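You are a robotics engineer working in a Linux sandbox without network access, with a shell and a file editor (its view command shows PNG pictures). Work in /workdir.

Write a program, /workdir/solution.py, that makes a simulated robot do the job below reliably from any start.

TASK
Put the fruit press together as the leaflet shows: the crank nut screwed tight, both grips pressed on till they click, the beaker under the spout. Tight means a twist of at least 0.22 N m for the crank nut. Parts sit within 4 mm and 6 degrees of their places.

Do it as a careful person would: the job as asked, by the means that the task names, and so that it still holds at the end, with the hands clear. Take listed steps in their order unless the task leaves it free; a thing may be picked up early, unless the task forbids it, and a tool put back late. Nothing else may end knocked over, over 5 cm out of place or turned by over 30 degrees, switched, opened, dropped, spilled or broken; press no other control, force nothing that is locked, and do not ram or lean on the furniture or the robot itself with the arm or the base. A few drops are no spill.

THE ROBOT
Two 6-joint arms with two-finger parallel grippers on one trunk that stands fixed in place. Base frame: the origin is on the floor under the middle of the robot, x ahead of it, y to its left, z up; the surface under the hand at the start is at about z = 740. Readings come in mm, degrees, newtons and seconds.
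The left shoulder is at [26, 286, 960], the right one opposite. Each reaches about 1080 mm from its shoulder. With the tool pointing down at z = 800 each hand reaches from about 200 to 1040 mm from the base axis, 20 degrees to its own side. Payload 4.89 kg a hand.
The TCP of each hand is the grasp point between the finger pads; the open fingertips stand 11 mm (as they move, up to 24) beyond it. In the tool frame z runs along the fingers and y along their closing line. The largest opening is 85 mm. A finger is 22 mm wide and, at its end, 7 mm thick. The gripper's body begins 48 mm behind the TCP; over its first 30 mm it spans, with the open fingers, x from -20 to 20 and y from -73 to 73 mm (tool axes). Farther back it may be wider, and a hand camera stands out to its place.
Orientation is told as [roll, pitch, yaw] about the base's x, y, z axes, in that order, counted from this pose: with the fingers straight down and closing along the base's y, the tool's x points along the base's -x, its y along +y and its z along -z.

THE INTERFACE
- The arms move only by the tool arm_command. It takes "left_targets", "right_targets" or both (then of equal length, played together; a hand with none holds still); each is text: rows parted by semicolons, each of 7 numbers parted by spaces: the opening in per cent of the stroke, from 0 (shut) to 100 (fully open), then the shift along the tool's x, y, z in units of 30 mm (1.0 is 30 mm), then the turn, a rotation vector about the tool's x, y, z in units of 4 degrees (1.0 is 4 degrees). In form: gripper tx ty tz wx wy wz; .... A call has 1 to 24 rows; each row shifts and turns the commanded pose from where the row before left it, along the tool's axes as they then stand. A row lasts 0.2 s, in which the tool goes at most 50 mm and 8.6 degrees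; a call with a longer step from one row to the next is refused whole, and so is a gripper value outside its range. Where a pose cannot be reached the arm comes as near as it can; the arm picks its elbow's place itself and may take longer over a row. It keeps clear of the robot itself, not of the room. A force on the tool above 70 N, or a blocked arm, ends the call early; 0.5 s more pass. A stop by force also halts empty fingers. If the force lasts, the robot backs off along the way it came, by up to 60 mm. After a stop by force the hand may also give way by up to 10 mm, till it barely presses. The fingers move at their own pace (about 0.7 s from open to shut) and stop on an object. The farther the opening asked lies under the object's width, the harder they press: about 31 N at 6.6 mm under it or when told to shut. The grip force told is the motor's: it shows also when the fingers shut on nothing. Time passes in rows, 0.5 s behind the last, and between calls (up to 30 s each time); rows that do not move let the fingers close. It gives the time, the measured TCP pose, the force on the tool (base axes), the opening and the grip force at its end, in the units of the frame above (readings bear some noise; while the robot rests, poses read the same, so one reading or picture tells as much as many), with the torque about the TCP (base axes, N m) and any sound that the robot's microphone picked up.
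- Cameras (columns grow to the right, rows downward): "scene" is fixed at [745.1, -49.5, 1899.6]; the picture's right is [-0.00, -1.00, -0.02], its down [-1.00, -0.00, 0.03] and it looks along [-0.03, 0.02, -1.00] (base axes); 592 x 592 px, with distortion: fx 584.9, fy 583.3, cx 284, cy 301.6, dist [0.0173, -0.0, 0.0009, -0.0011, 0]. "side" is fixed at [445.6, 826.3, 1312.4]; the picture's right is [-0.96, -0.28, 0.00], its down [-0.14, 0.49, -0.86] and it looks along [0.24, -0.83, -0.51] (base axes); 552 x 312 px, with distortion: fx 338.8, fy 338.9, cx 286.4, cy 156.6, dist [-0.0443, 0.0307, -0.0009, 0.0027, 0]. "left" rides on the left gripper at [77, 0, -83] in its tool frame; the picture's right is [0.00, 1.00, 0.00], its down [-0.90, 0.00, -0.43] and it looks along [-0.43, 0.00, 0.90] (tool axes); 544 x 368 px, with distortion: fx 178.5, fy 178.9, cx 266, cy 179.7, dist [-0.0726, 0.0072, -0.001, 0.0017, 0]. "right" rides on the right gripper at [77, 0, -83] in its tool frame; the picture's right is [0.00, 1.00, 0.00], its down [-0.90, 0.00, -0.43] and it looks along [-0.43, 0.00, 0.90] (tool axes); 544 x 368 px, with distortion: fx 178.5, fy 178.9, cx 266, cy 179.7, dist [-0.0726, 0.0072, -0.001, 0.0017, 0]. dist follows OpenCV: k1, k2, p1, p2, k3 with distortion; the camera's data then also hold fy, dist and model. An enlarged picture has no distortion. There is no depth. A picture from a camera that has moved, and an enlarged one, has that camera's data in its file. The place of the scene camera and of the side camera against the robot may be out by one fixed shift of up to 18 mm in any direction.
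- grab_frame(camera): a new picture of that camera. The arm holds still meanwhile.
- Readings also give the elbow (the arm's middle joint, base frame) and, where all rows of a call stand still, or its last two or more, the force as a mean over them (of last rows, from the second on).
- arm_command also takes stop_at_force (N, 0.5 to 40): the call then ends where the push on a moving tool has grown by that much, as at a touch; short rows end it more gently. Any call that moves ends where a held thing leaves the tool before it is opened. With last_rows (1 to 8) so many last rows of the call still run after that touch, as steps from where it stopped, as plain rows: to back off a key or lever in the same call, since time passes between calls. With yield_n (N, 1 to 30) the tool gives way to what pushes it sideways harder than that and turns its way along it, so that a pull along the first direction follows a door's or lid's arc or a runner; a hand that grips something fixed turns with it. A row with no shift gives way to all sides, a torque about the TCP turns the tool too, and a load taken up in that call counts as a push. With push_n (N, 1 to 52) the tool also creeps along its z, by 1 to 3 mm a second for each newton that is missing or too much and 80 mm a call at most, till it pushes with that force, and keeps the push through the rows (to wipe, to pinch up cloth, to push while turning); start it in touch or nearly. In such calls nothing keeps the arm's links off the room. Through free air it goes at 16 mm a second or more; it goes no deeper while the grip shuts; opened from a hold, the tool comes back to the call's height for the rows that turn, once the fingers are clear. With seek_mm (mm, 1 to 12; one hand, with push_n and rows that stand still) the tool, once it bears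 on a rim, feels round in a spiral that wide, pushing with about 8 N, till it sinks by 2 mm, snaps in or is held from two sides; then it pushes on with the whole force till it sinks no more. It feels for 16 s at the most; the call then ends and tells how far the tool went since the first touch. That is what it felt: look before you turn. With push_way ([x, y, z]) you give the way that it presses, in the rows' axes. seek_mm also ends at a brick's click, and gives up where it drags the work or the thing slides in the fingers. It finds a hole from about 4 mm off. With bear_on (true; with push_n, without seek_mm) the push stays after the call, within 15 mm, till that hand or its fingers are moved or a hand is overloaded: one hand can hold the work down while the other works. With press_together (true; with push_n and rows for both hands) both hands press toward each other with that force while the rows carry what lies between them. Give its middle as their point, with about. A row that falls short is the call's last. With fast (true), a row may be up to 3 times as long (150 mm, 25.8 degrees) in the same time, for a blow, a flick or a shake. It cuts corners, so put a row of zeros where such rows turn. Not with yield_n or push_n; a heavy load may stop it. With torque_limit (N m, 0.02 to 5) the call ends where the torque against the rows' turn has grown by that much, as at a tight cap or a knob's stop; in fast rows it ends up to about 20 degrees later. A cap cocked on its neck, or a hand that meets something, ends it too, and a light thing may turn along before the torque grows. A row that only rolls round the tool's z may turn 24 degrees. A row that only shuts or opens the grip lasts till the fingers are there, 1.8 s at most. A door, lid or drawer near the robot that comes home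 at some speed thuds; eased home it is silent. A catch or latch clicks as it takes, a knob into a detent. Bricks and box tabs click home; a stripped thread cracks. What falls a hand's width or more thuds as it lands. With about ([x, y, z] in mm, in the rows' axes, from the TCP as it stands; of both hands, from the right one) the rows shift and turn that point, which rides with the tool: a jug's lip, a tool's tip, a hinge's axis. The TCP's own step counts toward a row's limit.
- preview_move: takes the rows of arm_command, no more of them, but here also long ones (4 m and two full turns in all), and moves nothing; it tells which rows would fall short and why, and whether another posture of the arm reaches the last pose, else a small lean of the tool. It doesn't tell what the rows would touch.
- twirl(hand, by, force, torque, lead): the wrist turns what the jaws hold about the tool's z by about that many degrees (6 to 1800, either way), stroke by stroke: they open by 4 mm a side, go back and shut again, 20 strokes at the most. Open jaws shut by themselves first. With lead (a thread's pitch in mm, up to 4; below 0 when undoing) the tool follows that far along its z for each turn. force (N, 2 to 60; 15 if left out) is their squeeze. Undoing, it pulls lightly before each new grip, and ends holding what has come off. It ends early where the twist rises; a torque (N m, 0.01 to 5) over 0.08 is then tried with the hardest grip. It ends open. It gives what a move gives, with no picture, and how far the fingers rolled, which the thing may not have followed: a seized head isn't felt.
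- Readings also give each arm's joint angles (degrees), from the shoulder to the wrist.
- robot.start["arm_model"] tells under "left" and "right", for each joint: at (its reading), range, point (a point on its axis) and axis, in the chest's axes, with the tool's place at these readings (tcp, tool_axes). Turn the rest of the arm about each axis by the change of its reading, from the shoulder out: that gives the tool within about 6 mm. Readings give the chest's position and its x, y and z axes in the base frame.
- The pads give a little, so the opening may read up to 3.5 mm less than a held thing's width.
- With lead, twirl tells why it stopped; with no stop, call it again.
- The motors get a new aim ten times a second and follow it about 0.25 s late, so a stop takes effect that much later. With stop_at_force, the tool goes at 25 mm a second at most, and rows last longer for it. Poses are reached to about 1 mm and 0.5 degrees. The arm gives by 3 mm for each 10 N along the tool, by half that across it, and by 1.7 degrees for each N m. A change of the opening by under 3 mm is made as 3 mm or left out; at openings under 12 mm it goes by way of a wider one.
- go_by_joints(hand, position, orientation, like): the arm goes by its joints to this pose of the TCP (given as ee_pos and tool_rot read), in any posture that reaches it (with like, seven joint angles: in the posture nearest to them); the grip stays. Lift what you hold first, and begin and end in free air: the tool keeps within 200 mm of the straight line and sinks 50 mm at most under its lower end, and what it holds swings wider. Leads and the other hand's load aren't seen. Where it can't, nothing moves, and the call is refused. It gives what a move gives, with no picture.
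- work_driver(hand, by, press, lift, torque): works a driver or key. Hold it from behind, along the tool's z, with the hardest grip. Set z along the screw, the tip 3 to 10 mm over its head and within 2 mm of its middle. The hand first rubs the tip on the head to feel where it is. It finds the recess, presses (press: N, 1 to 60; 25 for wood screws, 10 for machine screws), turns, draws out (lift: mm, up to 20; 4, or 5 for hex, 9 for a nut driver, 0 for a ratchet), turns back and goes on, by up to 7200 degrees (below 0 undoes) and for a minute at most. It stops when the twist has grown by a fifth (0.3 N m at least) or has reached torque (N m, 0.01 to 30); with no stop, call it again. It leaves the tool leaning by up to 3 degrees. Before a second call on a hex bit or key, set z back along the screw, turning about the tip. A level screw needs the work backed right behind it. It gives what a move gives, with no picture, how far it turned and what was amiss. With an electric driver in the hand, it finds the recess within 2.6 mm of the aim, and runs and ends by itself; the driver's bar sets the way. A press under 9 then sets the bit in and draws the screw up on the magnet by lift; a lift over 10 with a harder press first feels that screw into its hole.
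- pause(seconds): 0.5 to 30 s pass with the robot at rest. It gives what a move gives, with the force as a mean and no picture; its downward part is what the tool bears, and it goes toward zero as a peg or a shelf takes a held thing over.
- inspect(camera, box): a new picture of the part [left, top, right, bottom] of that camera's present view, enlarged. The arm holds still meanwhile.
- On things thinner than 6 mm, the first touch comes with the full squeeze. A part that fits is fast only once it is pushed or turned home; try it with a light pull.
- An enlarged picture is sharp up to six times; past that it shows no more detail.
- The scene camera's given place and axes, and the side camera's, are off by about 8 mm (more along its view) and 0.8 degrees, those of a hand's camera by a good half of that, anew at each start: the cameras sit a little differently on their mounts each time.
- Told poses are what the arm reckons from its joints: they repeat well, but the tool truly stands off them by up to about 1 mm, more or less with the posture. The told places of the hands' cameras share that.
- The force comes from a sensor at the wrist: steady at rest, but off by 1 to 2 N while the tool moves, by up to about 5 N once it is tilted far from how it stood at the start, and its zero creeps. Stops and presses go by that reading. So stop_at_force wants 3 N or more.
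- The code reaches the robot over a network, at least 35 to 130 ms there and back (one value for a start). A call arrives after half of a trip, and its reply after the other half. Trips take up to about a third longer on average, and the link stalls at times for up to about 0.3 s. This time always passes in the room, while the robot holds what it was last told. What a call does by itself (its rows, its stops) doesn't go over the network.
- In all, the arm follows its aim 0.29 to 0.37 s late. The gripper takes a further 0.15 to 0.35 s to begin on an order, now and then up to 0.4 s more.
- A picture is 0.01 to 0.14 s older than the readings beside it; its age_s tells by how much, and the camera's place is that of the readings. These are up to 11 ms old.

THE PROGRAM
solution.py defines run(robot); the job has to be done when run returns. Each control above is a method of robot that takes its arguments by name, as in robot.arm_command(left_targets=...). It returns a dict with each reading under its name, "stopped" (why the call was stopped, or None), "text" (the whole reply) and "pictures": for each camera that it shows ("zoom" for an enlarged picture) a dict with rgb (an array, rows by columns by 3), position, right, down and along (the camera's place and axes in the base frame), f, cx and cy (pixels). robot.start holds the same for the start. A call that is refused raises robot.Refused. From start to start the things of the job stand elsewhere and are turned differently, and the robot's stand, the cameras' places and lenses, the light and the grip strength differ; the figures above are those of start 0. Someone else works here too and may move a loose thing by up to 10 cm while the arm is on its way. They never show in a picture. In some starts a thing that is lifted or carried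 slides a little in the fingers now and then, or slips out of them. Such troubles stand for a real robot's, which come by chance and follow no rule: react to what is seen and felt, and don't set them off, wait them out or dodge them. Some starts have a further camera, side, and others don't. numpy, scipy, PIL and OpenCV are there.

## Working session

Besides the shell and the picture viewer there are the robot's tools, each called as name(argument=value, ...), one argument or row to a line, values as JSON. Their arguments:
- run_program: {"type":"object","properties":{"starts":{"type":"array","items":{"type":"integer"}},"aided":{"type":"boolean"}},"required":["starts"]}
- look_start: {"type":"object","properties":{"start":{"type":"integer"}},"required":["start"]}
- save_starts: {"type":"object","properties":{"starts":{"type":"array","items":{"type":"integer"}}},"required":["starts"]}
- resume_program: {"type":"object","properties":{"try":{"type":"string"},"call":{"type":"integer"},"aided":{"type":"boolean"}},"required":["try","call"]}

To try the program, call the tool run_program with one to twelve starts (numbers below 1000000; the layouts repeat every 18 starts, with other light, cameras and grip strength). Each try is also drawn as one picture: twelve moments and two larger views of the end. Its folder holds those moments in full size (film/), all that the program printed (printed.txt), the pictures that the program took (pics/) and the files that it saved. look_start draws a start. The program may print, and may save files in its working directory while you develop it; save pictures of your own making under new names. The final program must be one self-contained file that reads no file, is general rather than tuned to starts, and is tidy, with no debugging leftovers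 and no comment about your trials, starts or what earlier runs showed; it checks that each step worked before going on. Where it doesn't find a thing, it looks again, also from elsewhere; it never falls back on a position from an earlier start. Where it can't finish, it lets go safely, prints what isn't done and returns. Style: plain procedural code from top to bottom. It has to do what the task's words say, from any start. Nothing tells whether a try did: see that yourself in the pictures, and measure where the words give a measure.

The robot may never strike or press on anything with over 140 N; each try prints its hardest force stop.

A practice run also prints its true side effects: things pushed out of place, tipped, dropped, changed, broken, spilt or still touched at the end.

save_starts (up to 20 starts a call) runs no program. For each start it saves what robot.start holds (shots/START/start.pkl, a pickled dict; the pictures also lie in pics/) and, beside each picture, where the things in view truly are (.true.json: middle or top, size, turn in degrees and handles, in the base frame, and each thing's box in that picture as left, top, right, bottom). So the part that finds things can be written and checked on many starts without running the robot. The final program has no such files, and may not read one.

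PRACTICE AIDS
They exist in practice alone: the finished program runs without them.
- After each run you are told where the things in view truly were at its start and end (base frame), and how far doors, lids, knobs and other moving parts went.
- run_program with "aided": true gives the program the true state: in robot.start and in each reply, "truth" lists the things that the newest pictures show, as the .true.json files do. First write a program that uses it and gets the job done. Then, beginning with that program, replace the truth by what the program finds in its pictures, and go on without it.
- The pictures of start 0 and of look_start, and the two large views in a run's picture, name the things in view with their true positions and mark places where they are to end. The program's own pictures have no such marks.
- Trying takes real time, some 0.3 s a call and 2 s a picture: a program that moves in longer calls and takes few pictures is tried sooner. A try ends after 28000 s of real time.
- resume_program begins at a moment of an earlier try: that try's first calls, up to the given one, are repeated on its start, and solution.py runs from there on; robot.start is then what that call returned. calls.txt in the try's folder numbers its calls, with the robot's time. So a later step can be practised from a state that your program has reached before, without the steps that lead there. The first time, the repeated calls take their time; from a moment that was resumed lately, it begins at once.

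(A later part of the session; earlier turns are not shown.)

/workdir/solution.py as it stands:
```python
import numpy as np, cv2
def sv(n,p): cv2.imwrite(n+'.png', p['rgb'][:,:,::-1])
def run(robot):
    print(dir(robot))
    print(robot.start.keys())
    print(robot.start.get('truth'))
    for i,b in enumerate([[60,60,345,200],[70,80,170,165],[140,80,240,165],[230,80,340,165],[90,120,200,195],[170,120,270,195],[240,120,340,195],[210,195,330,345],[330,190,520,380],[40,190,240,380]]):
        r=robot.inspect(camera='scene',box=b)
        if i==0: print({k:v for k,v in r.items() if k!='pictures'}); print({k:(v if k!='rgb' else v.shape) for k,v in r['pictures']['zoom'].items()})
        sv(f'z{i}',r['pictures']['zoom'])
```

```bash
cd /workdir; ls -R runs/002_start0; cat runs/002_start0/calls.txt; head -c 1500 runs/002_start0/printed.txt; cd runs/002_start0; python3 -c "
import cv2, numpy as np
ims=[cv2.imread(f'z{i}.png') for i in range(10)]
print([i.shape for i in ims])
cv2.imwrite('/workdir/tmp/a.png',np.vstack([np.hstack(ims[1:4]),np.hstack(ims[4:7])]))
cv2.imwrite('/workdir/tmp/b.png',np.hstack(ims[7:10]))
"
```

```text
runs/002_start0:
calls.txt
film
film.png
pics
printed.txt
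solution.py
z0.png
z1.png
z2.png
z3.png
z4.png
z5.png
z6.png
z7.png
z8.png
z9.png

runs/002_start0/film:
00_0s.png
01_0s.png
02_0s.png
03_0s.png
04_0s.png
05_0s.png
06_1s.png
07_1s.png
08_1s.png
09_1s.png
10_1s.png
11_1s.png

runs/002_start0/pics:
000_left.json
000_left.png
000_right.json
000_right.png
000_scene.json
000_scene.png
000_side.json
000_side.png
001_zoom.json
001_zoom.png
002_zoom.json
002_zoom.png
003_zoom.json
003_zoom.png
004_zoom.json
004_zoom.png
005_zoom.json
005_zoom.png
006_zoom.json
006_zoom.png
007_zoom.json
007_zoom.png
008_zoom.json
008_zoom.png
009_zoom.json
009_zoom.png
010_zoom.json
010_zoom.png
1 0.1 s inspect
2 0.2 s inspect
3 0.3 s inspect
4 0.5 s inspect
5 0.6 s inspect
6 0.7 s inspect
7 0.9 s inspect
8 1.0 s inspect
9 1.1 s inspect
10 1.2 s inspect
['Refused', '__class__', '__copy__', '__deepcopy__', '__delattr__', '__dict__', '__dir__', '__doc__', '__eq__', '__firstlineno__', '__format__', '__ge__', '__getattr__', '__getattribute__', '__getstate__', '__gt__', '__hash__', '__init__', '__init_subclass__', '__le__', '__lt__', '__module__', '__ne__', '__new__', '__reduce__', '__reduce_ex__', '__repr__', '__setattr__', '__sizeof__', '__static_attributes__', '__str__', '__subclasshook__', '__weakref__', '_answer', '_n', 'start']
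dict_keys(['stopped', 'text', 'time', 'left_ee_pos', 'left_tool_rot', 'left_force', 'left_wrist_torque', 'left_opening', 'left_grasp_force', 'left_joint angles', 'left_elbow', 'right_ee_pos', 'right_tool_rot', 'right_force', 'right_wrist_torque', 'right_opening', 'right_grasp_force', 'right_joint angles', 'right_elbow', 'chest position', 'chest axes', 'truth', 'pictures', 'arm_model'])
[{'name': 'drain disc', 'centre': [845.0, -220.0, 762.0], 'size': [108.0, 108.0, 20.0], 'yaw': -90.0, 'tilt': 0, 'foot_top_z': [752.0, 772.0]}, {'name': 'pressing plate', 'centre': [845.0, -370.0, 765.0], 'size': [108.0, 108.0, 26.0], 'yaw': -90.0, 'tilt': 0, 'foot_top_z': [752.0, 778.0]}, {'name': 'packing block', 'centre': [695.0, -167.0, 770.0], 'size': [48.0, 48.0, 36.0], 'yaw': -46.0, 'tilt': 0, 'foot_top_z': [752.0, 788.0]}, {'name': 'packing block', 'centre': [725.0, -300.0, 770.0], 'size': [48.0, 48.0, 36.0], 'yaw': -90.0, 'tilt': 0, 'foot_top_z': [752.0, 788.0]}, {'name': 'thrust washer', 'centre': [635.0, -35[(592, 592, 3), (592, 592, 3), (592, 592, 3), (592, 592, 3), (592, 592, 3), (592, 592, 3), (592, 592, 3), (592, 592, 3), (592, 592, 3), (592, 592, 3)]
```

View /workdir/tmp/a.png

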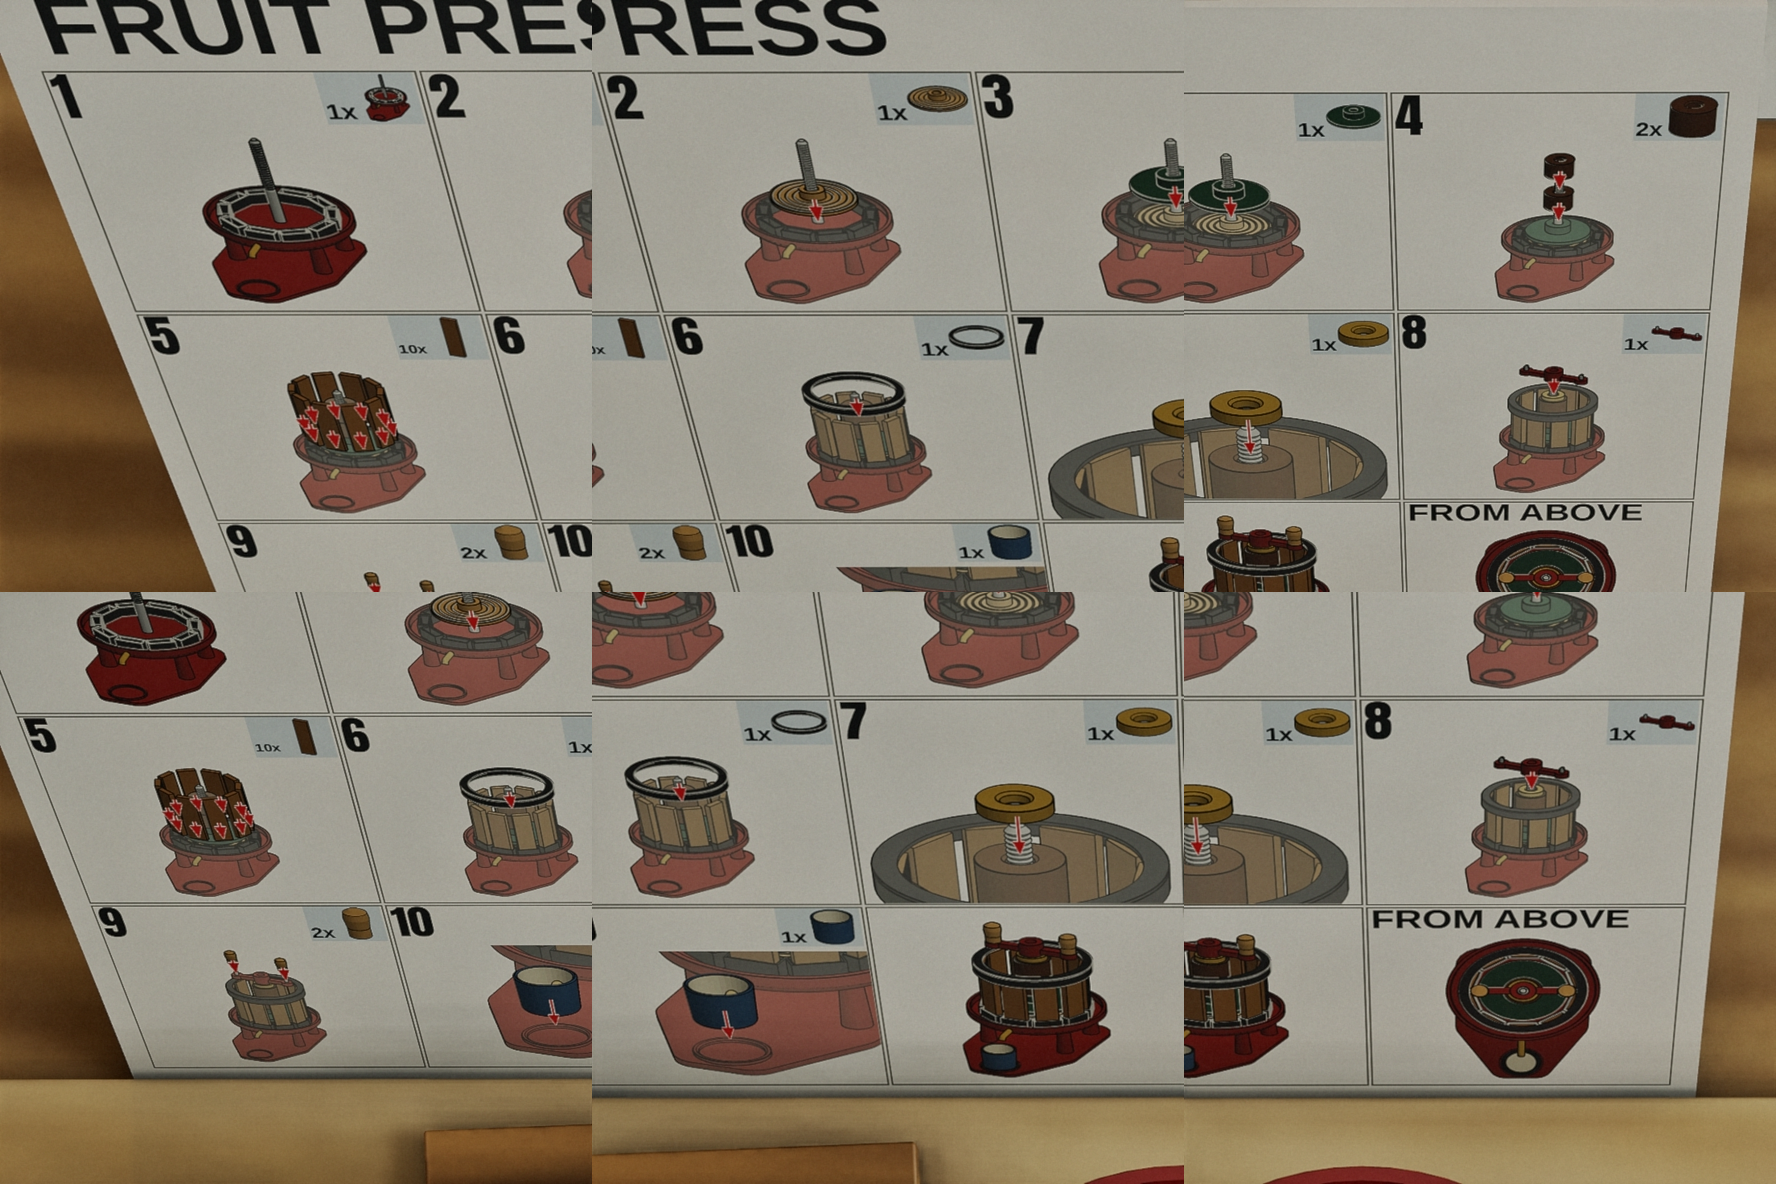

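View /workdir/tmp/b.png

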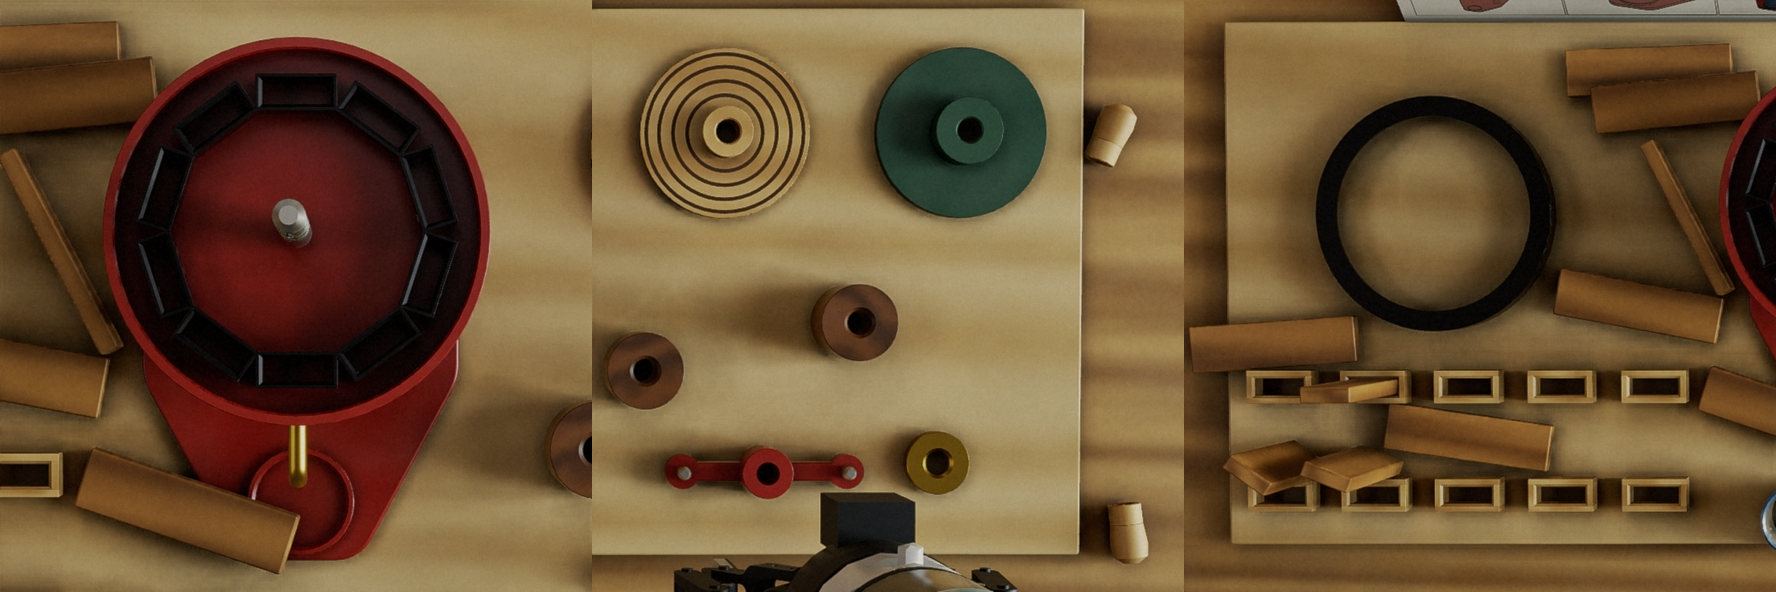

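```bash
cd /workdir; python3 - <<'EOF'
import json,glob,pickle,numpy as np
for i in range(18):
    names={}
    for f in sorted(glob.glob(f'/workdir/shots/{i}/pics/*.true.json')):
        for t in json.load(open(f))['things']:
            names[(t['name'],tuple(t['centre']))]=t
    d=pickle.load(open(f'shots/{i}/start.pkl','rb'))
    print(i,'L',d['left_ee_pos'],d['left_tool_rot'],'R',d['right_ee_pos'],d['right_tool_rot'],'chest',d['chest position'],'cam',d['scene']['position'] if 'scene' in d else '', 'side',d['side']['position'])
    s=''
    for (n,c),t in sorted(names.items()):
        if n!='oak stave': s+=f" {n.split()[0]}{[int(x) for x in c]}t{t['tilt']}"
    print('  ',s)
    s=''
    for (n,c),t in sorted(names.items()):
        if n=='oak stave': s+=f" {[int(x) for x in c]}t{t['tilt']}({int(t['foot_top_z'][0])}-{int(t['foot_top_z'][1])})".replace(', ',',')
    print('  ',s)
EOF
```

```text
Traceback (most recent call last):
  File "<stdin>", line 8, in <module>
KeyError: 'side'
```

```bash
cd /workdir; python3 - <<'EOF'
import json,glob,pickle,numpy as np
for i in range(18):
    names={}
    for f in sorted(glob.glob(f'/workdir/shots/{i}/pics/*.true.json')):
        for t in json.load(open(f))['things']:
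            names[(t['name'],tuple(t['centre']))]=t
    d=pickle.load(open(f'shots/{i}/start.pkl','rb'))
    P=d['pictures']
    print(i,'L',d['left_ee_pos'],d['left_tool_rot'][2],'R',d['right_ee_pos'],d['right_tool_rot'][2],'chest',d['chest position'],'cam',P['scene']['position'],P['scene']['f'], 'side',P['side']['position'])
    s=''
    for (n,c),t in sorted(names.items()):
        if n!='oak stave': s+=f" {n.split()[0]}{[int(x) for x in c]}t{t['tilt']}".replace(', ',',')
    print('  ',s)
    s=''
    for (n,c),t in sorted(names.items()):
        if n=='oak stave': s+=f" {[int(x) for x in c[:2]]}t{t['tilt']}({int(t['foot_top_z'][0])-752},{int(t['foot_top_z'][1])-752})".replace(', ',',')
    print('  ',s)
EOF
```

```text
0 L [536.9, 160.7, 1128.6] 0.0 R [604.5, -222.5, 1048.8] 0.0 chest [0.1, 0.0, 960.3] cam [ 745.1  -49.5 1899.6] 584.9 side [ 445.6  826.3 1312.4]
    drain[845,-220,762]t0 iron[796,266,761]t0 packing[695,-167,770]t0 packing[725,-300,770]t0 pressing[845,-370,765]t0 thrust[635,-356,757]t0
    [632,308]t0(0,110) [633,356]t0(0,110) [648,247]t90(0,10) [664,37]t84(0,23) [682,308]t0(0,110) [710,376]t90(0,10) [735,133]t90(0,10) [793,99]t90(0,31) [870,106]t89(5,23) [891,125]t90(0,10)
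1 L [494.6, 336.6, 1050.7] 0.0 R [543.1, -138.9, 1085.4] 0.0 chest [-0.1, -0.1, 960.0] cam [ 730.4  -40.2 1889.8] 608.4 side [ 374.3  653.3 1696.7]
    drain[745,-120,762]t0 iron[725,410,761]t0 packing[616,-138,770]t0 packing[638,-57,770]t0 pressing[779,-285,765]t0 thrust[585,-329,757]t0
    [493,-2]t90(0,10) [506,46]t90(0,10) [506,348]t70(3,50) [549,355]t74(-1,49) [567,518]t90(-12,13) [574,306]t85(6,37) [595,233]t4(0,110) [608,436]t0(0,110) [609,261]t12(0,110) [619,328]t78(0,45)
2 L [666.8, 289.7, 1065.0] 0.0 R [588.0, -317.2, 1116.9] 0.0 chest [-0.2, -0.1, 960.1] cam [ 362.7 -142.7 1909.7] 505.8 side [ -12.2  784.4 1489.7]
    drain[541,-149,762]t0 iron[475,360,761]t0 packing[368,-123,770]t0 packing[375,-250,770]t0 pressing[569,-321,765]t0 thrust[384,-386,757]t0
    [226,446]t90(0,10) [235,138]t99(4,32) [247,52]t0(0,110) [254,104]t90(0,10) [295,449]t0(0,110) [299,237]t0(0,110) [391,173]t90(0,10) [505,215]t90(0,10) [510,171]t90(0,10) [512,263]t90(0,10)
3 L [607.3, 250.9, 1033.6] 0.0 R [531.6, -176.8, 1117.4] -0.1 chest [0.0, 0.1, 959.9] cam [ 916.9 -118.  1812.1] 526.6 side [  260.8 -1068.9  1548.2]
    drain[787,-193,762]t0 iron[775,360,761]t0 packing[652,-131,770]t0 packing[676,-276,770]t0 pressing[795,-320,765]t0 thrust[613,-404,755]t34
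    [532,114]t90(0,10) [533,345]t0(0,110) [535,215]t109(-13,41) [549,144]t90(10,29) [568,78]t90(0,10) [597,322]t0(0,110) [628,454]t0(0,110) [669,383]t90(0,10) [688,240]t90(0,10) [832,239]t90(0,10)
4 L [569.6, 335.6, 1110.7] 0.0 R [585.5, -190.2, 1052.7] 0.0 chest [-0.0, 0.2, 960.1] cam [ 816.9  181.3 1883.1] 556.5 side [ 196.5  830.  1469.7]
    drain[751,-88,762]t0 iron[775,460,761]t0 packing[571,-154,770]t0 packing[646,-12,770]t0 pressing[814,-247,765]t0 thrust[673,-303,756]t38
    [529,527]t90(0,10) [531,371]t113(-13,40) [534,217]t90(0,10) [554,458]t8(0,110) [569,273]t41(1,93) [578,433]t90(16,26) [664,452]t0(0,110) [690,333]t90(0,10) [731,291]t90(0,10) [754,362]t0(0,110)
5 L [512.2, 322.6, 1038.5] 0.0 R [617.1, -263.7, 1114.7] 0.0 chest [-0.0, -0.1, 960.1] cam [ 128.3   18.5 1844.9] 528.3 side [   1.7  789.6 1428.2]
    drain[605,-127,762]t0 iron[525,410,761]t0 packing[389,-64,770]t0 packing[416,-165,770]t0 pressing[545,-270,765]t0 thrust[426,-355,755]t32
    [289,187]t90(0,10) [305,30]t90(0,10) [366,299]t90(16,26) [387,518]t93(-12,16) [410,439]t0(0,110) [435,255]t90(0,28) [468,213]t90(0,10) [477,261]t0(0,110) [505,280]t83(0,44) [589,267]t90(0,10)
6 L [535.7, 303.3, 1054.0] -0.1 R [547.4, -117.8, 1092.9] -0.1 chest [0.1, 0.1, 960.0] cam [ 645.2  -15.  1918.7] 592.5 side [ 302.9  871.  1950.8]
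    drain[851,-91,762]t0 iron[825,410,761]t0 packing[692,-228,770]t0 packing[716,-91,770]t0 pressing[891,-276,765]t0 thrust[598,-316,757]t0
    [563,365]t89(-12,12) [567,175]t93(-12,16) [596,355]t99(5,35) [623,306]t78(0,41) [669,311]t0(0,110) [703,385]t0(0,110) [703,505]t90(0,10) [717,205]t0(0,110) [720,307]t90(0,10) [805,214]t90(0,10)
7 L [572.3, 235.6, 1051.4] -0.1 R [508.6, -236.6, 1133.2] -0.1 chest [0.1, -0.0, 960.0] cam [ 444.4  346.1 1856.9] 635.3 side [ 910.4 -587.1 1638.6]
    drain[854,-141,762]t0 iron[825,410,761]t0 packing[716,-208,770]t0 packing[725,-110,770]t0 pressing[897,-298,765]t0 thrust[703,-274,757]t0
    [576,363]t90(0,10) [608,61]t90(0,10) [632,446]t0(0,110) [638,335]t0(0,110) [659,273]t0(0,110) [687,-55]t90(0,10) [720,251]t0(0,110) [721,360]t90(0,10) [761,252]t90(0,10) [853,298]t90(0,10)
8 L [516.9, 343.3, 1029.5] 0.0 R [675.5, -222.6, 1045.3] 0.0 chest [-0.1, -0.0, 960.0] cam [ 405.2  159.9 1885.5] 568.0 side [ 811.3  737.3 1703.4]
    drain[829,-92,762]t0 iron[775,460,761]t0 packing[672,-129,770]t0 packing[681,-30,770]t0 pressing[852,-249,765]t0 thrust[682,-308,754]t28
    [534,572]t90(-12,14) [545,151]t90(0,10) [588,211]t87(0,17) [596,493]t90(0,10) [602,333]t0(0,110) [613,393]t0(0,110) [668,287]t90(0,10) [669,376]t0(0,110) [739,252]t90(0,10) [741,278]t90(0,22)
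9 L [617.5, 390.3, 1133.5] 0.0 R [546.2, -126.4, 1098.3] -0.1 chest [0.2, 0.1, 960.2] cam [ 316.1  190.1 1944.1] 523.8 side [ -53.7 -814.9 1256.6]
    drain[495,-170,762]t0 iron[475,360,761]t0 packing[356,-264,770]t0 packing[375,-160,770]t0 pressing[583,-329,764]t12 thrust[375,-340,757]t0
    [212,433]t90(-12,10) [227,269]t112(-13,37) [245,122]t106(-10,35) [260,77]t90(0,10) [326,358]t8(0,110) [348,345]t17(0,108) [350,158]t85(0,35) [387,-107]t90(0,10) [399,143]t38(-1,92) [519,537]t90(-12,-2)
10 L [602.1, 269.1, 1069.0] 0.0 R [524.1, -199.6, 1133.3] 0.0 chest [0.0, 0.0, 959.9] cam [ 124.5 -124.  1820.5] 616.8 side [1276.8 -381.5 1878.9]
    drain[645,-153,762]t0 iron[575,410,761]t0 packing[458,-87,770]t0 packing[475,-200,770]t0 pressing[638,-297,765]t0 thrust[475,-290,757]t0
    [331,252]t113(-13,39) [356,-63]t90(0,10) [361,147]t90(0,10) [389,520]t90(-12,12) [429,246]t94(6,35) [464,450]t0(0,110) [489,297]t90(0,10) [511,263]t0(0,110) [536,202]t90(0,10) [565,279]t90(0,10)
11 L [542.0, 341.3, 1049.2] 0.0 R [531.1, -178.8, 1122.6] -0.1 chest [0.1, -0.0, 960.0] cam [ 240.5  121.4 1931.2] 652.5 side [-385.8 -766.5 2269. ]
    drain[571,-123,762]t0 iron[525,410,761]t0 packing[403,-117,770]t0 packing[438,-238,770]t0 pressing[580,-297,765]t0 thrust[317,-311,757]t0
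    [283,158]t90(0,10) [308,346]t2(0,110) [322,312]t89(15,27) [349,214]t90(0,10) [351,486]t90(0,10) [356,265]t82(3,34) [365,381]t90(0,32) [367,428]t90(16,26) [407,-48]t90(0,10) [461,253]t90(0,10)
12 L [521.3, 205.9, 1049.4] -0.1 R [533.1, -263.0, 1043.2] 0.0 chest [-0.1, -0.0, 960.1] cam [ 446.2  -53.  1872.6] 637.2 side [   40.9 -1054.5  1459.9]
    drain[595,-170,762]t0 iron[575,360,761]t0 packing[497,-195,770]t0 packing[529,-276,770]t0 pressing[654,-329,765]t0 thrust[517,-390,757]t0
    [350,-73]t90(0,10) [373,-144]t90(0,10) [394,283]t0(0,110) [397,368]t90(0,10) [408,451]t0(0,110) [454,116]t86(0,19) [509,228]t90(0,10) [540,197]t0(0,110) [570,149]t90(0,10) [574,222]t88(5,39)
13 L [609.2, 277.3, 1091.9] 0.0 R [568.6, -213.2, 1066.8] 0.0 chest [0.2, -0.1, 960.0] cam [ 362.5   23.5 1844.7] 601.6 side [ 919.7 -488.9 1605.9]
    drain[814,-116,762]t0 iron[707,405,761]t0 packing[596,-213,770]t0 packing[596,-68,770]t0 pressing[745,-270,765]t0 thrust[625,-290,757]t0
    [477,348]t90(0,10) [484,-44]t90(0,10) [504,284]t8(0,110) [509,110]t90(0,10) [530,289]t24(-1,104) [534,183]t83(0,24) [549,463]t90(0,10) [550,384]t0(0,110) [749,276]t90(0,10) [770,219]t90(0,10)
14 L [646.3, 315.4, 1077.6] -0.1 R [519.9, -210.4, 1123.9] -0.1 chest [0.1, 0.0, 960.1] cam [ 218.9  -78.6 1887.4] 586.3 side [  -7.8 -732.2 1398.3]
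    drain[543,-189,762]t0 iron[475,360,761]t0 packing[340,-179,770]t0 packing[343,-250,770]t0 pressing[479,-340,765]t0 thrust[329,-331,757]t0
    [231,-25]t90(0,10) [232,77]t90(0,10) [236,119]t90(0,10) [286,314]t0(0,110) [292,435]t90(0,10) [369,369]t90(0,10) [410,-94]t90(0,10) [413,174]t90(0,10) [439,236]t90(0,10) [551,223]t90(0,10)
15 L [508.8, 307.9, 1119.4] 0.0 R [601.6, -173.7, 1032.1] 0.0 chest [0.1, -0.0, 960.1] cam [ -84.8  120.8 1875.6] 638.4 side [ 100.5  945.7 1468.9]
    drain[495,-120,762]t0 iron[475,410,761]t0 packing[354,-179,770]t0 packing[379,-65,770]t0 pressing[544,-273,765]t0 thrust[325,-325,757]t0
    [237,172]t90(0,10) [238,520]t81(-12,19) [280,405]t82(0,36) [316,245]t0(0,110) [317,306]t78(0,40) [332,408]t0(0,110) [367,376]t0(0,110) [369,251]t90(0,10) [439,244]t90(0,10) [459,300]t90(0,10)
16 L [635.7, 341.4, 1133.8] 0.0 R [543.6, -135.4, 1091.5] 0.0 chest [0.1, 0.0, 960.1] cam [ 167.  -198.7 1810. ] 497.7 side [ 982.2 -122.7 1662.1]
    drain[521,-84,762]t0 iron[525,410,761]t0 packing[395,-130,770]t0 packing[412,-213,770]t0 pressing[569,-286,765]t0 thrust[432,-340,757]t0
    [291,132]t90(0,10) [312,521]t90(-12,12) [328,310]t0(0,110) [409,407]t0(0,110) [409,452]t0(0,110) [428,212]t90(0,10) [470,298]t90(0,10) [478,236]t0(0,110) [550,198]t90(0,10) [574,278]t90(0,25)
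17 L [514.2, 223.7, 1105.5] 0.0 R [644.5, -245.7, 1033.7] 0.0 chest [-0.1, -0.1, 959.9] cam [ 137.9  -51.1 1835.4] 561.8 side [-242.3 1336.3 1825.7]
    drain[476,-191,762]t0 iron[675,360,761]t0 packing[577,-178,770]t0 packing[649,-152,770]t0 pressing[695,-320,765]t0 thrust[575,-340,757]t0
    [427,470]t0(-12,98) [444,28]t70(-1,46) [489,298]t0(0,110) [524,190]t90(16,26) [559,351]t90(0,10) [564,256]t0(0,110) [571,464]t80(-12,21) [589,121]t34(-1,104) [604,183]t90(0,10) [736,182]t90(0,10)
```

```bash
cd /workdir; mkdir -p dev; cat > dev/base0.py <<'EOF'
import time, pickle
import numpy as np, cv2
from scipy.spatial.transform import Rotation as Rot
R0=np.diag([-1.,1,-1])
S={}
def rotv(v): return Rot.from_rotvec(np.radians(np.asarray(v,float))).as_matrix()
def pose(h,r=None):
    r=r or S['last']
    return np.array(r[h+'_ee_pos']), Rot.from_euler('xyz',r[h+'_tool_rot'],degrees=True).as_matrix()@R0
def call(name,**k):
    t=time.time()
    r=getattr(S['robot'],name)(**k)
    if 'left_ee_pos' in r: S['last']=r
    S['n']+=1
    if S.get('verb'): print(S['n'],name,round(time.time()-t,2),r.get('stopped'),list(r.get('pictures',{}).keys()))
    return r
def move(h,p,R=None,g=None,step=40,turn=8,**k):
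    p0,Ra=pose(h)
    if R is None: R=Ra
    if g is not None: S['g'+h]=g
    p=np.asarray(p,float)
    w=Rot.from_matrix(Ra.T@R).as_rotvec(degrees=True)
    n=int(max(1,np.ceil(np.linalg.norm(p-p0)/step),np.ceil(np.linalg.norm(w)/turn)))
    rows=[];Rc=Ra
    for i in range(n):
        d=Rc.T@(p-p0)/n/30
        rows.append(' '.join(f'{x:.4f}' for x in [S['g'+h]/.85,*d,*(w/n/4)]))
        Rc=Rc@rotv(w/n)
    for i in range(0,n,24):
        r=call('arm_command',**{h+'_targets':'; '.join(rows[i:i+24])},**k)
        if r['stopped']: print('STOP',r['stopped']); break
    q,Rq=pose(h)
    if S.get('verb'): print('   err',np.round(q-p,1),np.round(Rot.from_matrix(Rq@R.T).as_rotvec(degrees=True),1),r[h+'_joint angles'])
    return r
def ori(yaw,tilt=0):
    return rotv([0,0,yaw])@rotv([0,tilt,0])@R0
CAM=np.array([77.,0,-83])
def proj(c,P):
    d=np.asarray(P,float)-c['position']
    z=d@c['along']; x=d@c['right']/z; y=d@c['down']/z
    if 'dist' in c:
        k1,k2,p1,p2,k3=c['dist']; r2=x*x+y*y; s=1+k1*r2+k2*r2*r2
        x,y=x*s+2*p1*x*y+p2*(r2+2*x*x), y*s+p1*(r2+2*y*y)+2*p2*x*y
    return np.stack([c['cx']+c['f']*x,c['cy']+c.get('fy',c['f'])*y],-1)
def handcam(h):
    c0=S['robot'].start['pictures'][h]; p0,Ra=pose(h,S['robot'].start); p,R=pose(h)
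    D=R@Ra.T
    c=dict(c0); c['position']=p+D@(c0['position']-p0)
    for k in('right','down','along'): c[k]=D@c0[k]
    return c
def zoom(cam,P,rad,name):
    c=handcam(cam) if cam in('left','right') else S['robot'].start['pictures'][cam]
    u=proj(c,P); H,W=c['rgb'].shape[:2]
    hh=rad*c['f']/((np.asarray(P)-c['position'])@c['along']); ww=hh*W/H
    u=np.clip(u,[ww,hh],[W-ww,H-hh])
    r=call('inspect',camera=cam,box=[int(round(x)) for x in(u[0]-ww,u[1]-hh,u[0]+ww,u[1]+hh)])
    z=r['pictures']['zoom']; z['cam']=cam
    if cam in('left','right'): z['pose']=pose(cam)
    pickle.dump(z,open(name+'.pkl','wb')); cv2.imwrite(name+'.png',z['rgb'][:,:,::-1])
    return z
def view(h,P,dist,yaw,tilt):
    R=ori(yaw,tilt); al=R@np.array([-.432,0,.902])
    return move(h,np.asarray(P)-al*dist-R@CAM,R)
def init(robot):
    S.update(robot=robot,last=robot.start,n=0,gleft=85,gright=85)
EOF
cat dev/base0.py > solution.py; cat >> solution.py <<'EOF'
def run(robot):
    init(robot); S['verb']=1
    r=move('right',[604,-222,1100]); print(r['text']); print(r.keys())
    B=[795,-20,830]
    view('left',B,330,-60,0); zoom('left',B,120,'base0')
    view('left',B,330,-150,-25); zoom('left',B,120,'base1')
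    move('left',[600,200,1100],ori(-60))
    view('left',B,330,0,-40); zoom('left',B,120,'base2'); zoom('left',[680,-20,790],55,'base3'); zoom('left',[795,-20,920],55,'base4'); zoom('left',[850,-20,830],55,'base5')
    zoom('left',[625,35,770],55,'beaker')
    P=[650,320,810]
    view('left',P,300,0,-30); zoom('left',P,75,'st0'); zoom('left',[660,320,860],50,'st1');zoom('left',[660,250,760],50,'st2')
    P=[796,266,761]
    zoom('left',P,70,'hoop')
    move('left',[500,400,1100],ori(0))
    P=[640,-300,765]
    view('right',P,260,0,-30); zoom('right',[635,-250,765],50,'crank'); zoom('right',[635,-356,765],30,'washer'); zoom('right',[845,-220,765],50,'disc'); zoom('right',[845,-370,765],50,'plate'); zoom('right',[600,-480,750],30,'grip0')
    zoom('right',[725,-300,770],35,'block')
    r=call('grab_frame',camera='right'); print(r['text'])
    print(robot.preview_move(right_targets='100 0 0 -30 0 0 0'))
EOF
```

```text
(no output)
```

run_program(
  starts=[0],
)

```text
start 0: the program ran to its end; ended at 20 s after 27 calls; force stops 0; side effects: none; picture: runs/003_start0/film.png
truly, at the start (base frame, mm): drain disc middle [845.0, -220.0, 762.0], turned -90.0 degrees; pressing plate middle [845.0, -370.0, 765.0], turned -90.0 degrees; packing block middle [695.0, -167.0, 770.0], turned -46.0 degrees; packing block middle [725.0, -300.0, 770.0], turned -90.0 degrees; thrust washer middle [635.0, -356.0, 757.0], turned -130.0 degrees; oak stave middle [633.0, 356.0, 807.0], turned -125.0 degrees; oak stave middle [664.0, 37.0, 763.0], turned 162.0 degrees; oak stave middle [648.0, 247.0, 757.0], turned -8.0 degrees; oak stave middle [735.0, 133.0, 757.0], turned 169.0 degrees; oak stave middle [793.0, 99.0, 767.0], turned 173.0 degrees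; oak stave middle [710.0, 376.0, 757.0], turned 4.0 degrees; oak stave middle [682.0, 308.0, 807.0], turned -90.0 degrees; oak stave middle [632.0, 308.0, 807.0], turned -111.0 degrees; oak stave middle [891.0, 125.0, 757.0], turned -178.0 degrees; oak stave middle [870.0, 106.0, 766.0], turned -174.0 degrees; iron hoop middle [796.0, 266.0, 761.0], turned -83.0 degrees
truly, at the end (base frame, mm): drain disc middle [845.0, -220.0, 762.0], turned -90.0 degrees; pressing plate middle [845.0, -370.0, 765.0], turned -90.0 degrees; packing block middle [695.0, -167.0, 770.0], turned -46.0 degrees; packing block middle [725.0, -300.0, 770.0], turned -90.0 degrees; thrust washer middle [635.0, -356.0, 757.0], turned -130.0 degrees; oak stave middle [633.0, 356.0, 807.0], turned -125.0 degrees; oak stave middle [664.0, 37.0, 763.0], turned 162.0 degrees; oak stave middle [648.0, 247.0, 757.0], turned -8.0 degrees; oak stave middle [735.0, 133.0, 757.0], turned 169.0 degrees; oak stave middle [793.0, 99.0, 767.0], turned 173.0 degrees; oak stave middle [710.0, 376.0, 757.0], turned 4.0 degrees; oak stave middle [682.0, 308.0, 807.0], turned -90.0 degrees; oak stave middle [632.0, 308.0, 807.0], turned -111.0 degrees; oak stave middle [891.0, 125.0, 757.0], turned -178.0 degrees; oak stave middle [870.0, 106.0, 766.0], turned -174.0 degrees; iron hoop middle [796.0, 266.0, 761.0], turned -83.0 degrees
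.1, -1.0]
right_wrist_torque: [-0.01, -0.02, -0.02]
right_opening: 85.2
right_grasp_force: 0.0
right_joint angles: [6.7, 9.9, 0.0, 85.5, 95.5, 90.0, 6.7]
right_elbow: [132.1, -405.0, 1379.1]
right joints allow a turn about the tool's z of: [160.0, -180.0]
chest position: [0.1, 0.0, 960.3]
chest axes: [[1.0, 0.0, 0.0], [0.0, 1.0, 0.0], [0.0, 0.0, 1.0]]
dict_keys(['stopped', 'text', 'time', 'left_ee_pos', 'left_tool_rot', 'left_force', 'left_wrist_torque', 'left_opening', 'left_grasp_force', 'left_joint angles', 'left_elbow', 'right_ee_pos', 'right_tool_rot', 'right_force', 'right_wrist_torque', 'right_opening', 'right_grasp_force', 'right_joint angles', 'right_elbow', "right joints allow a turn about the tool's z of", 'chest position', 'chest axes', 'pictures'])
2 arm_command 2.59 None []
   err [-0.2  0.   0.6] [ 0.1  0.3 -0.2] [19.0, 44.7, 0.0, 41.6, 86.0, 90.0, -41.2]
3 inspect 0.58 None ['zoom']
4 arm_command 1.94 None []
   err [-91.4  -9.2  26.1] [14.6 -4.2 49.4] [13.6, 67.2, 0.0, 1.6, 64.7, 78.6, -86.1]
5 inspect 0.79 None ['zoom']
6 arm_command 3.05 None []
   err [-0.2 -0.3  0.5] [ 0.  -0.2  0.2] [8.9, 10.3, 0.0, 84.9, 95.4, 90.0, -50.9]
7 arm_command 2.77 None []
   err [-1.3 -0.4 -0.9] [-0.1  0.2 -0.2] [35.2, 27.2, 0.0, 103.8, 165.3, 111.5, 28.4]
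8 inspect 0.82 None ['zoom']
9 inspect 0.5 None ['zoom']
10 inspect 0.47 None ['zoom']
11 inspect 0.52 None ['zoom']
12 inspect 0.48 None ['zoom']
13 arm_command 2.89 None []
   err [0.1 0.1 0.8] [-0.3 -0.2  0.1] [-6.2, -6.6, 0.0, 141.3, 164.7, 86.7, -5.1]
14 inspect 0.53 None ['zoom']
15 inspect 0.47 None ['zoom']
16 inspect 0.48 None ['zoom']
17 inspect 0.51 None ['zoom']
18 arm_command 1.81 None []
   err [ 0.7 -1.   0.8] [ 0.5  0.2 -0.1] [-14.7, -9.4, 0.0, 104.7, 95.3, 90.5, -14.7]
19 arm_command 2.38 None []
   err [ 0.1 -1.   0.1] [ 0.2 -0.1  0.2] [-2.6, 9.2, 0.0, 141.4, 180.6, 88.5, -2.4]
20 inspect 0.5 None ['zoom']
21 inspect 0.44 None ['zoom']
22 inspect 0.46 None ['zoom']
23 inspect 0.43 None ['zoom']
24 inspect 0.41 None ['zoom']
25 inspect 0.4 None ['zoom']
26 grab_frame 0.67 None ['right']
taken
{'stopped': None, 'text': "right hand would fall short: row 1 (row 1: the arm can't take that pose from this posture; short by 311.0 mm and 0.0 degrees; no clear posture reaches the last pose from here)", 'right hand would fall short': "row 1 (row 1: the arm can't take that pose from this posture; short by 311.0 mm and 0.0 degrees; no clear posture reaches the last pose from here)", 'pictures': {}}
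```

```bash
cd /workdir; cat > dev/mont.py <<'EOF'
import sys,cv2,numpy as np
out,cols,scale=sys.argv[1],int(sys.argv[2]),float(sys.argv[3])
ims=[]
for f in sys.argv[4:]:
    im=cv2.imread(f); im=cv2.resize(im,None,fx=scale,fy=scale,interpolation=cv2.INTER_AREA if scale<1 else cv2.INTER_CUBIC)
    cv2.putText(im,f.split('/')[-1][:-4],(3,12),0,.45,(0,255,255),1); ims.append(im)
H=max(i.shape[0] for i in ims);W=max(i.shape[1] for i in ims)
rows=(len(ims)+cols-1)//cols
M=np.zeros((rows*H,cols*W,3),np.uint8)
for k,i in enumerate(ims): M[k//cols*H:k//cols*H+i.shape[0],k%cols*W:k%cols*W+i.shape[1]]=i
cv2.imwrite(out,M)
EOF
cd runs/003_start0; python3 ../../dev/mont.py ../../tmp/a.png 3 1 base0.png base1.png base2.png base3.png base4.png base5.png beaker.png st0.png st1.png;  python3 ../../dev/mont.py ../../tmp/b.png 3 1 st2.png hoop.png crank.png washer.png disc.png plate.png grip0.png block.png pics/026_right.png
```

```text
[ WARN:0@0.041] global loadsave.cpp:275 findDecoder imread_('pics/026_right.png'): can't open/read file: check file path/integrity
Traceback (most recent call last):
  File "/workdir/runs/003_start0/../../dev/mont.py", line 5, in <module>
    im=cv2.imread(f); im=cv2.resize(im,None,fx=scale,fy=scale,interpolation=cv2.INTER_AREA if scale<1 else cv2.INTER_CUBIC)
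                         ~~~~~~~~~~^^^^^^^^^^^^^^^^^^^^^^^^^^^^^^^^^^^^^^^^^^^^^^^^^^^^^^^^^^^^^^^^^^^^^^^^^^^^^^^^^^^^^^^^
cv2.error: OpenCV(4.12.0) /io/opencv/modules/imgproc/src/resize.cpp:4208: error: (-215:Assertion failed) !ssize.empty() in function 'resize'
```

View /workdir/tmp/a.png

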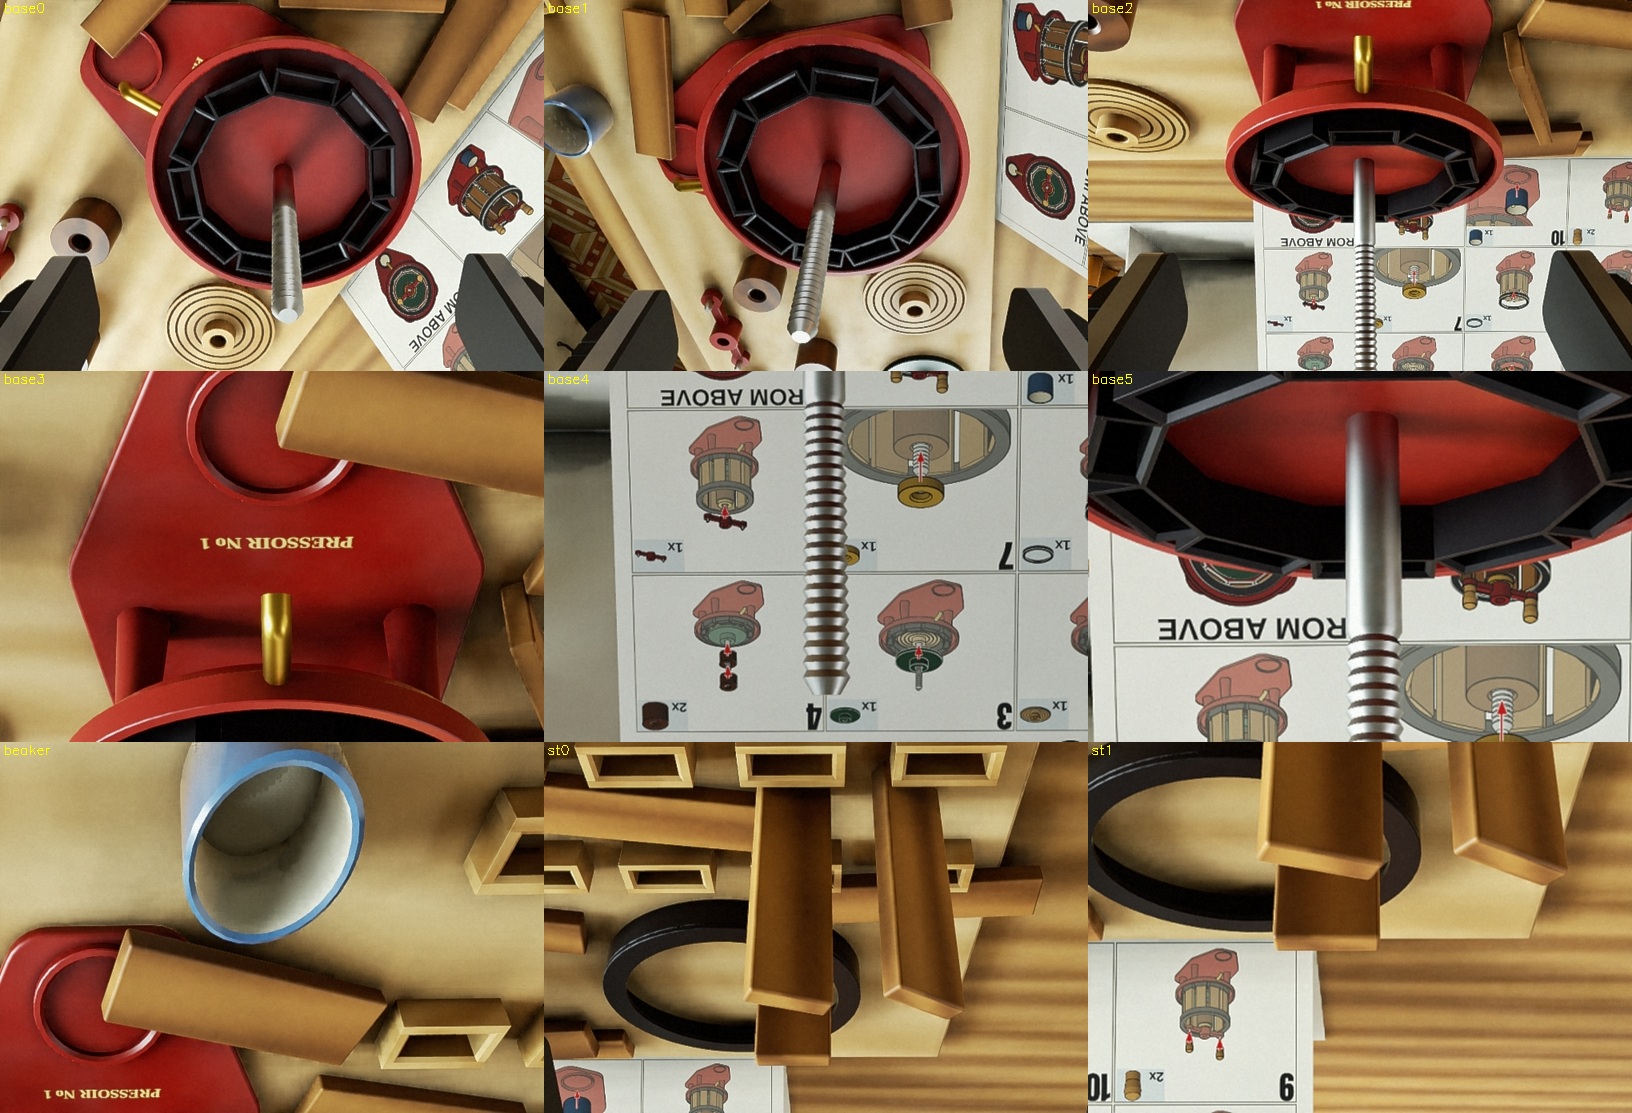

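View /workdir/tmp/b.png

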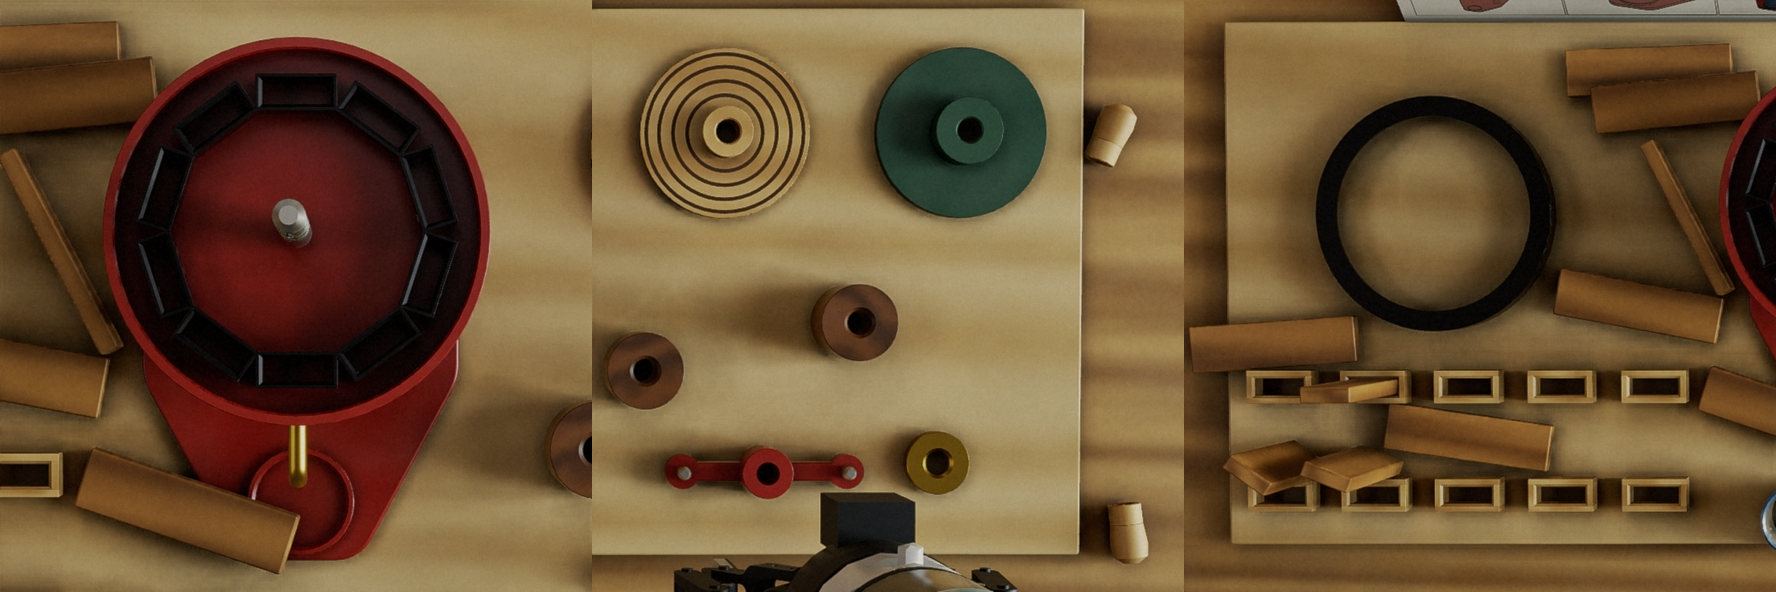

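```bash
cd /workdir/runs/003_start0; ls pics | tail -3; python3 ../../dev/mont.py ../../tmp/b.png 3 1 st2.png hoop.png crank.png washer.png disc.png plate.png grip0.png block.png $(ls pics/*right.png | tail -1)
```

```text
028_zoom.png
029_right.json
029_right.png
```

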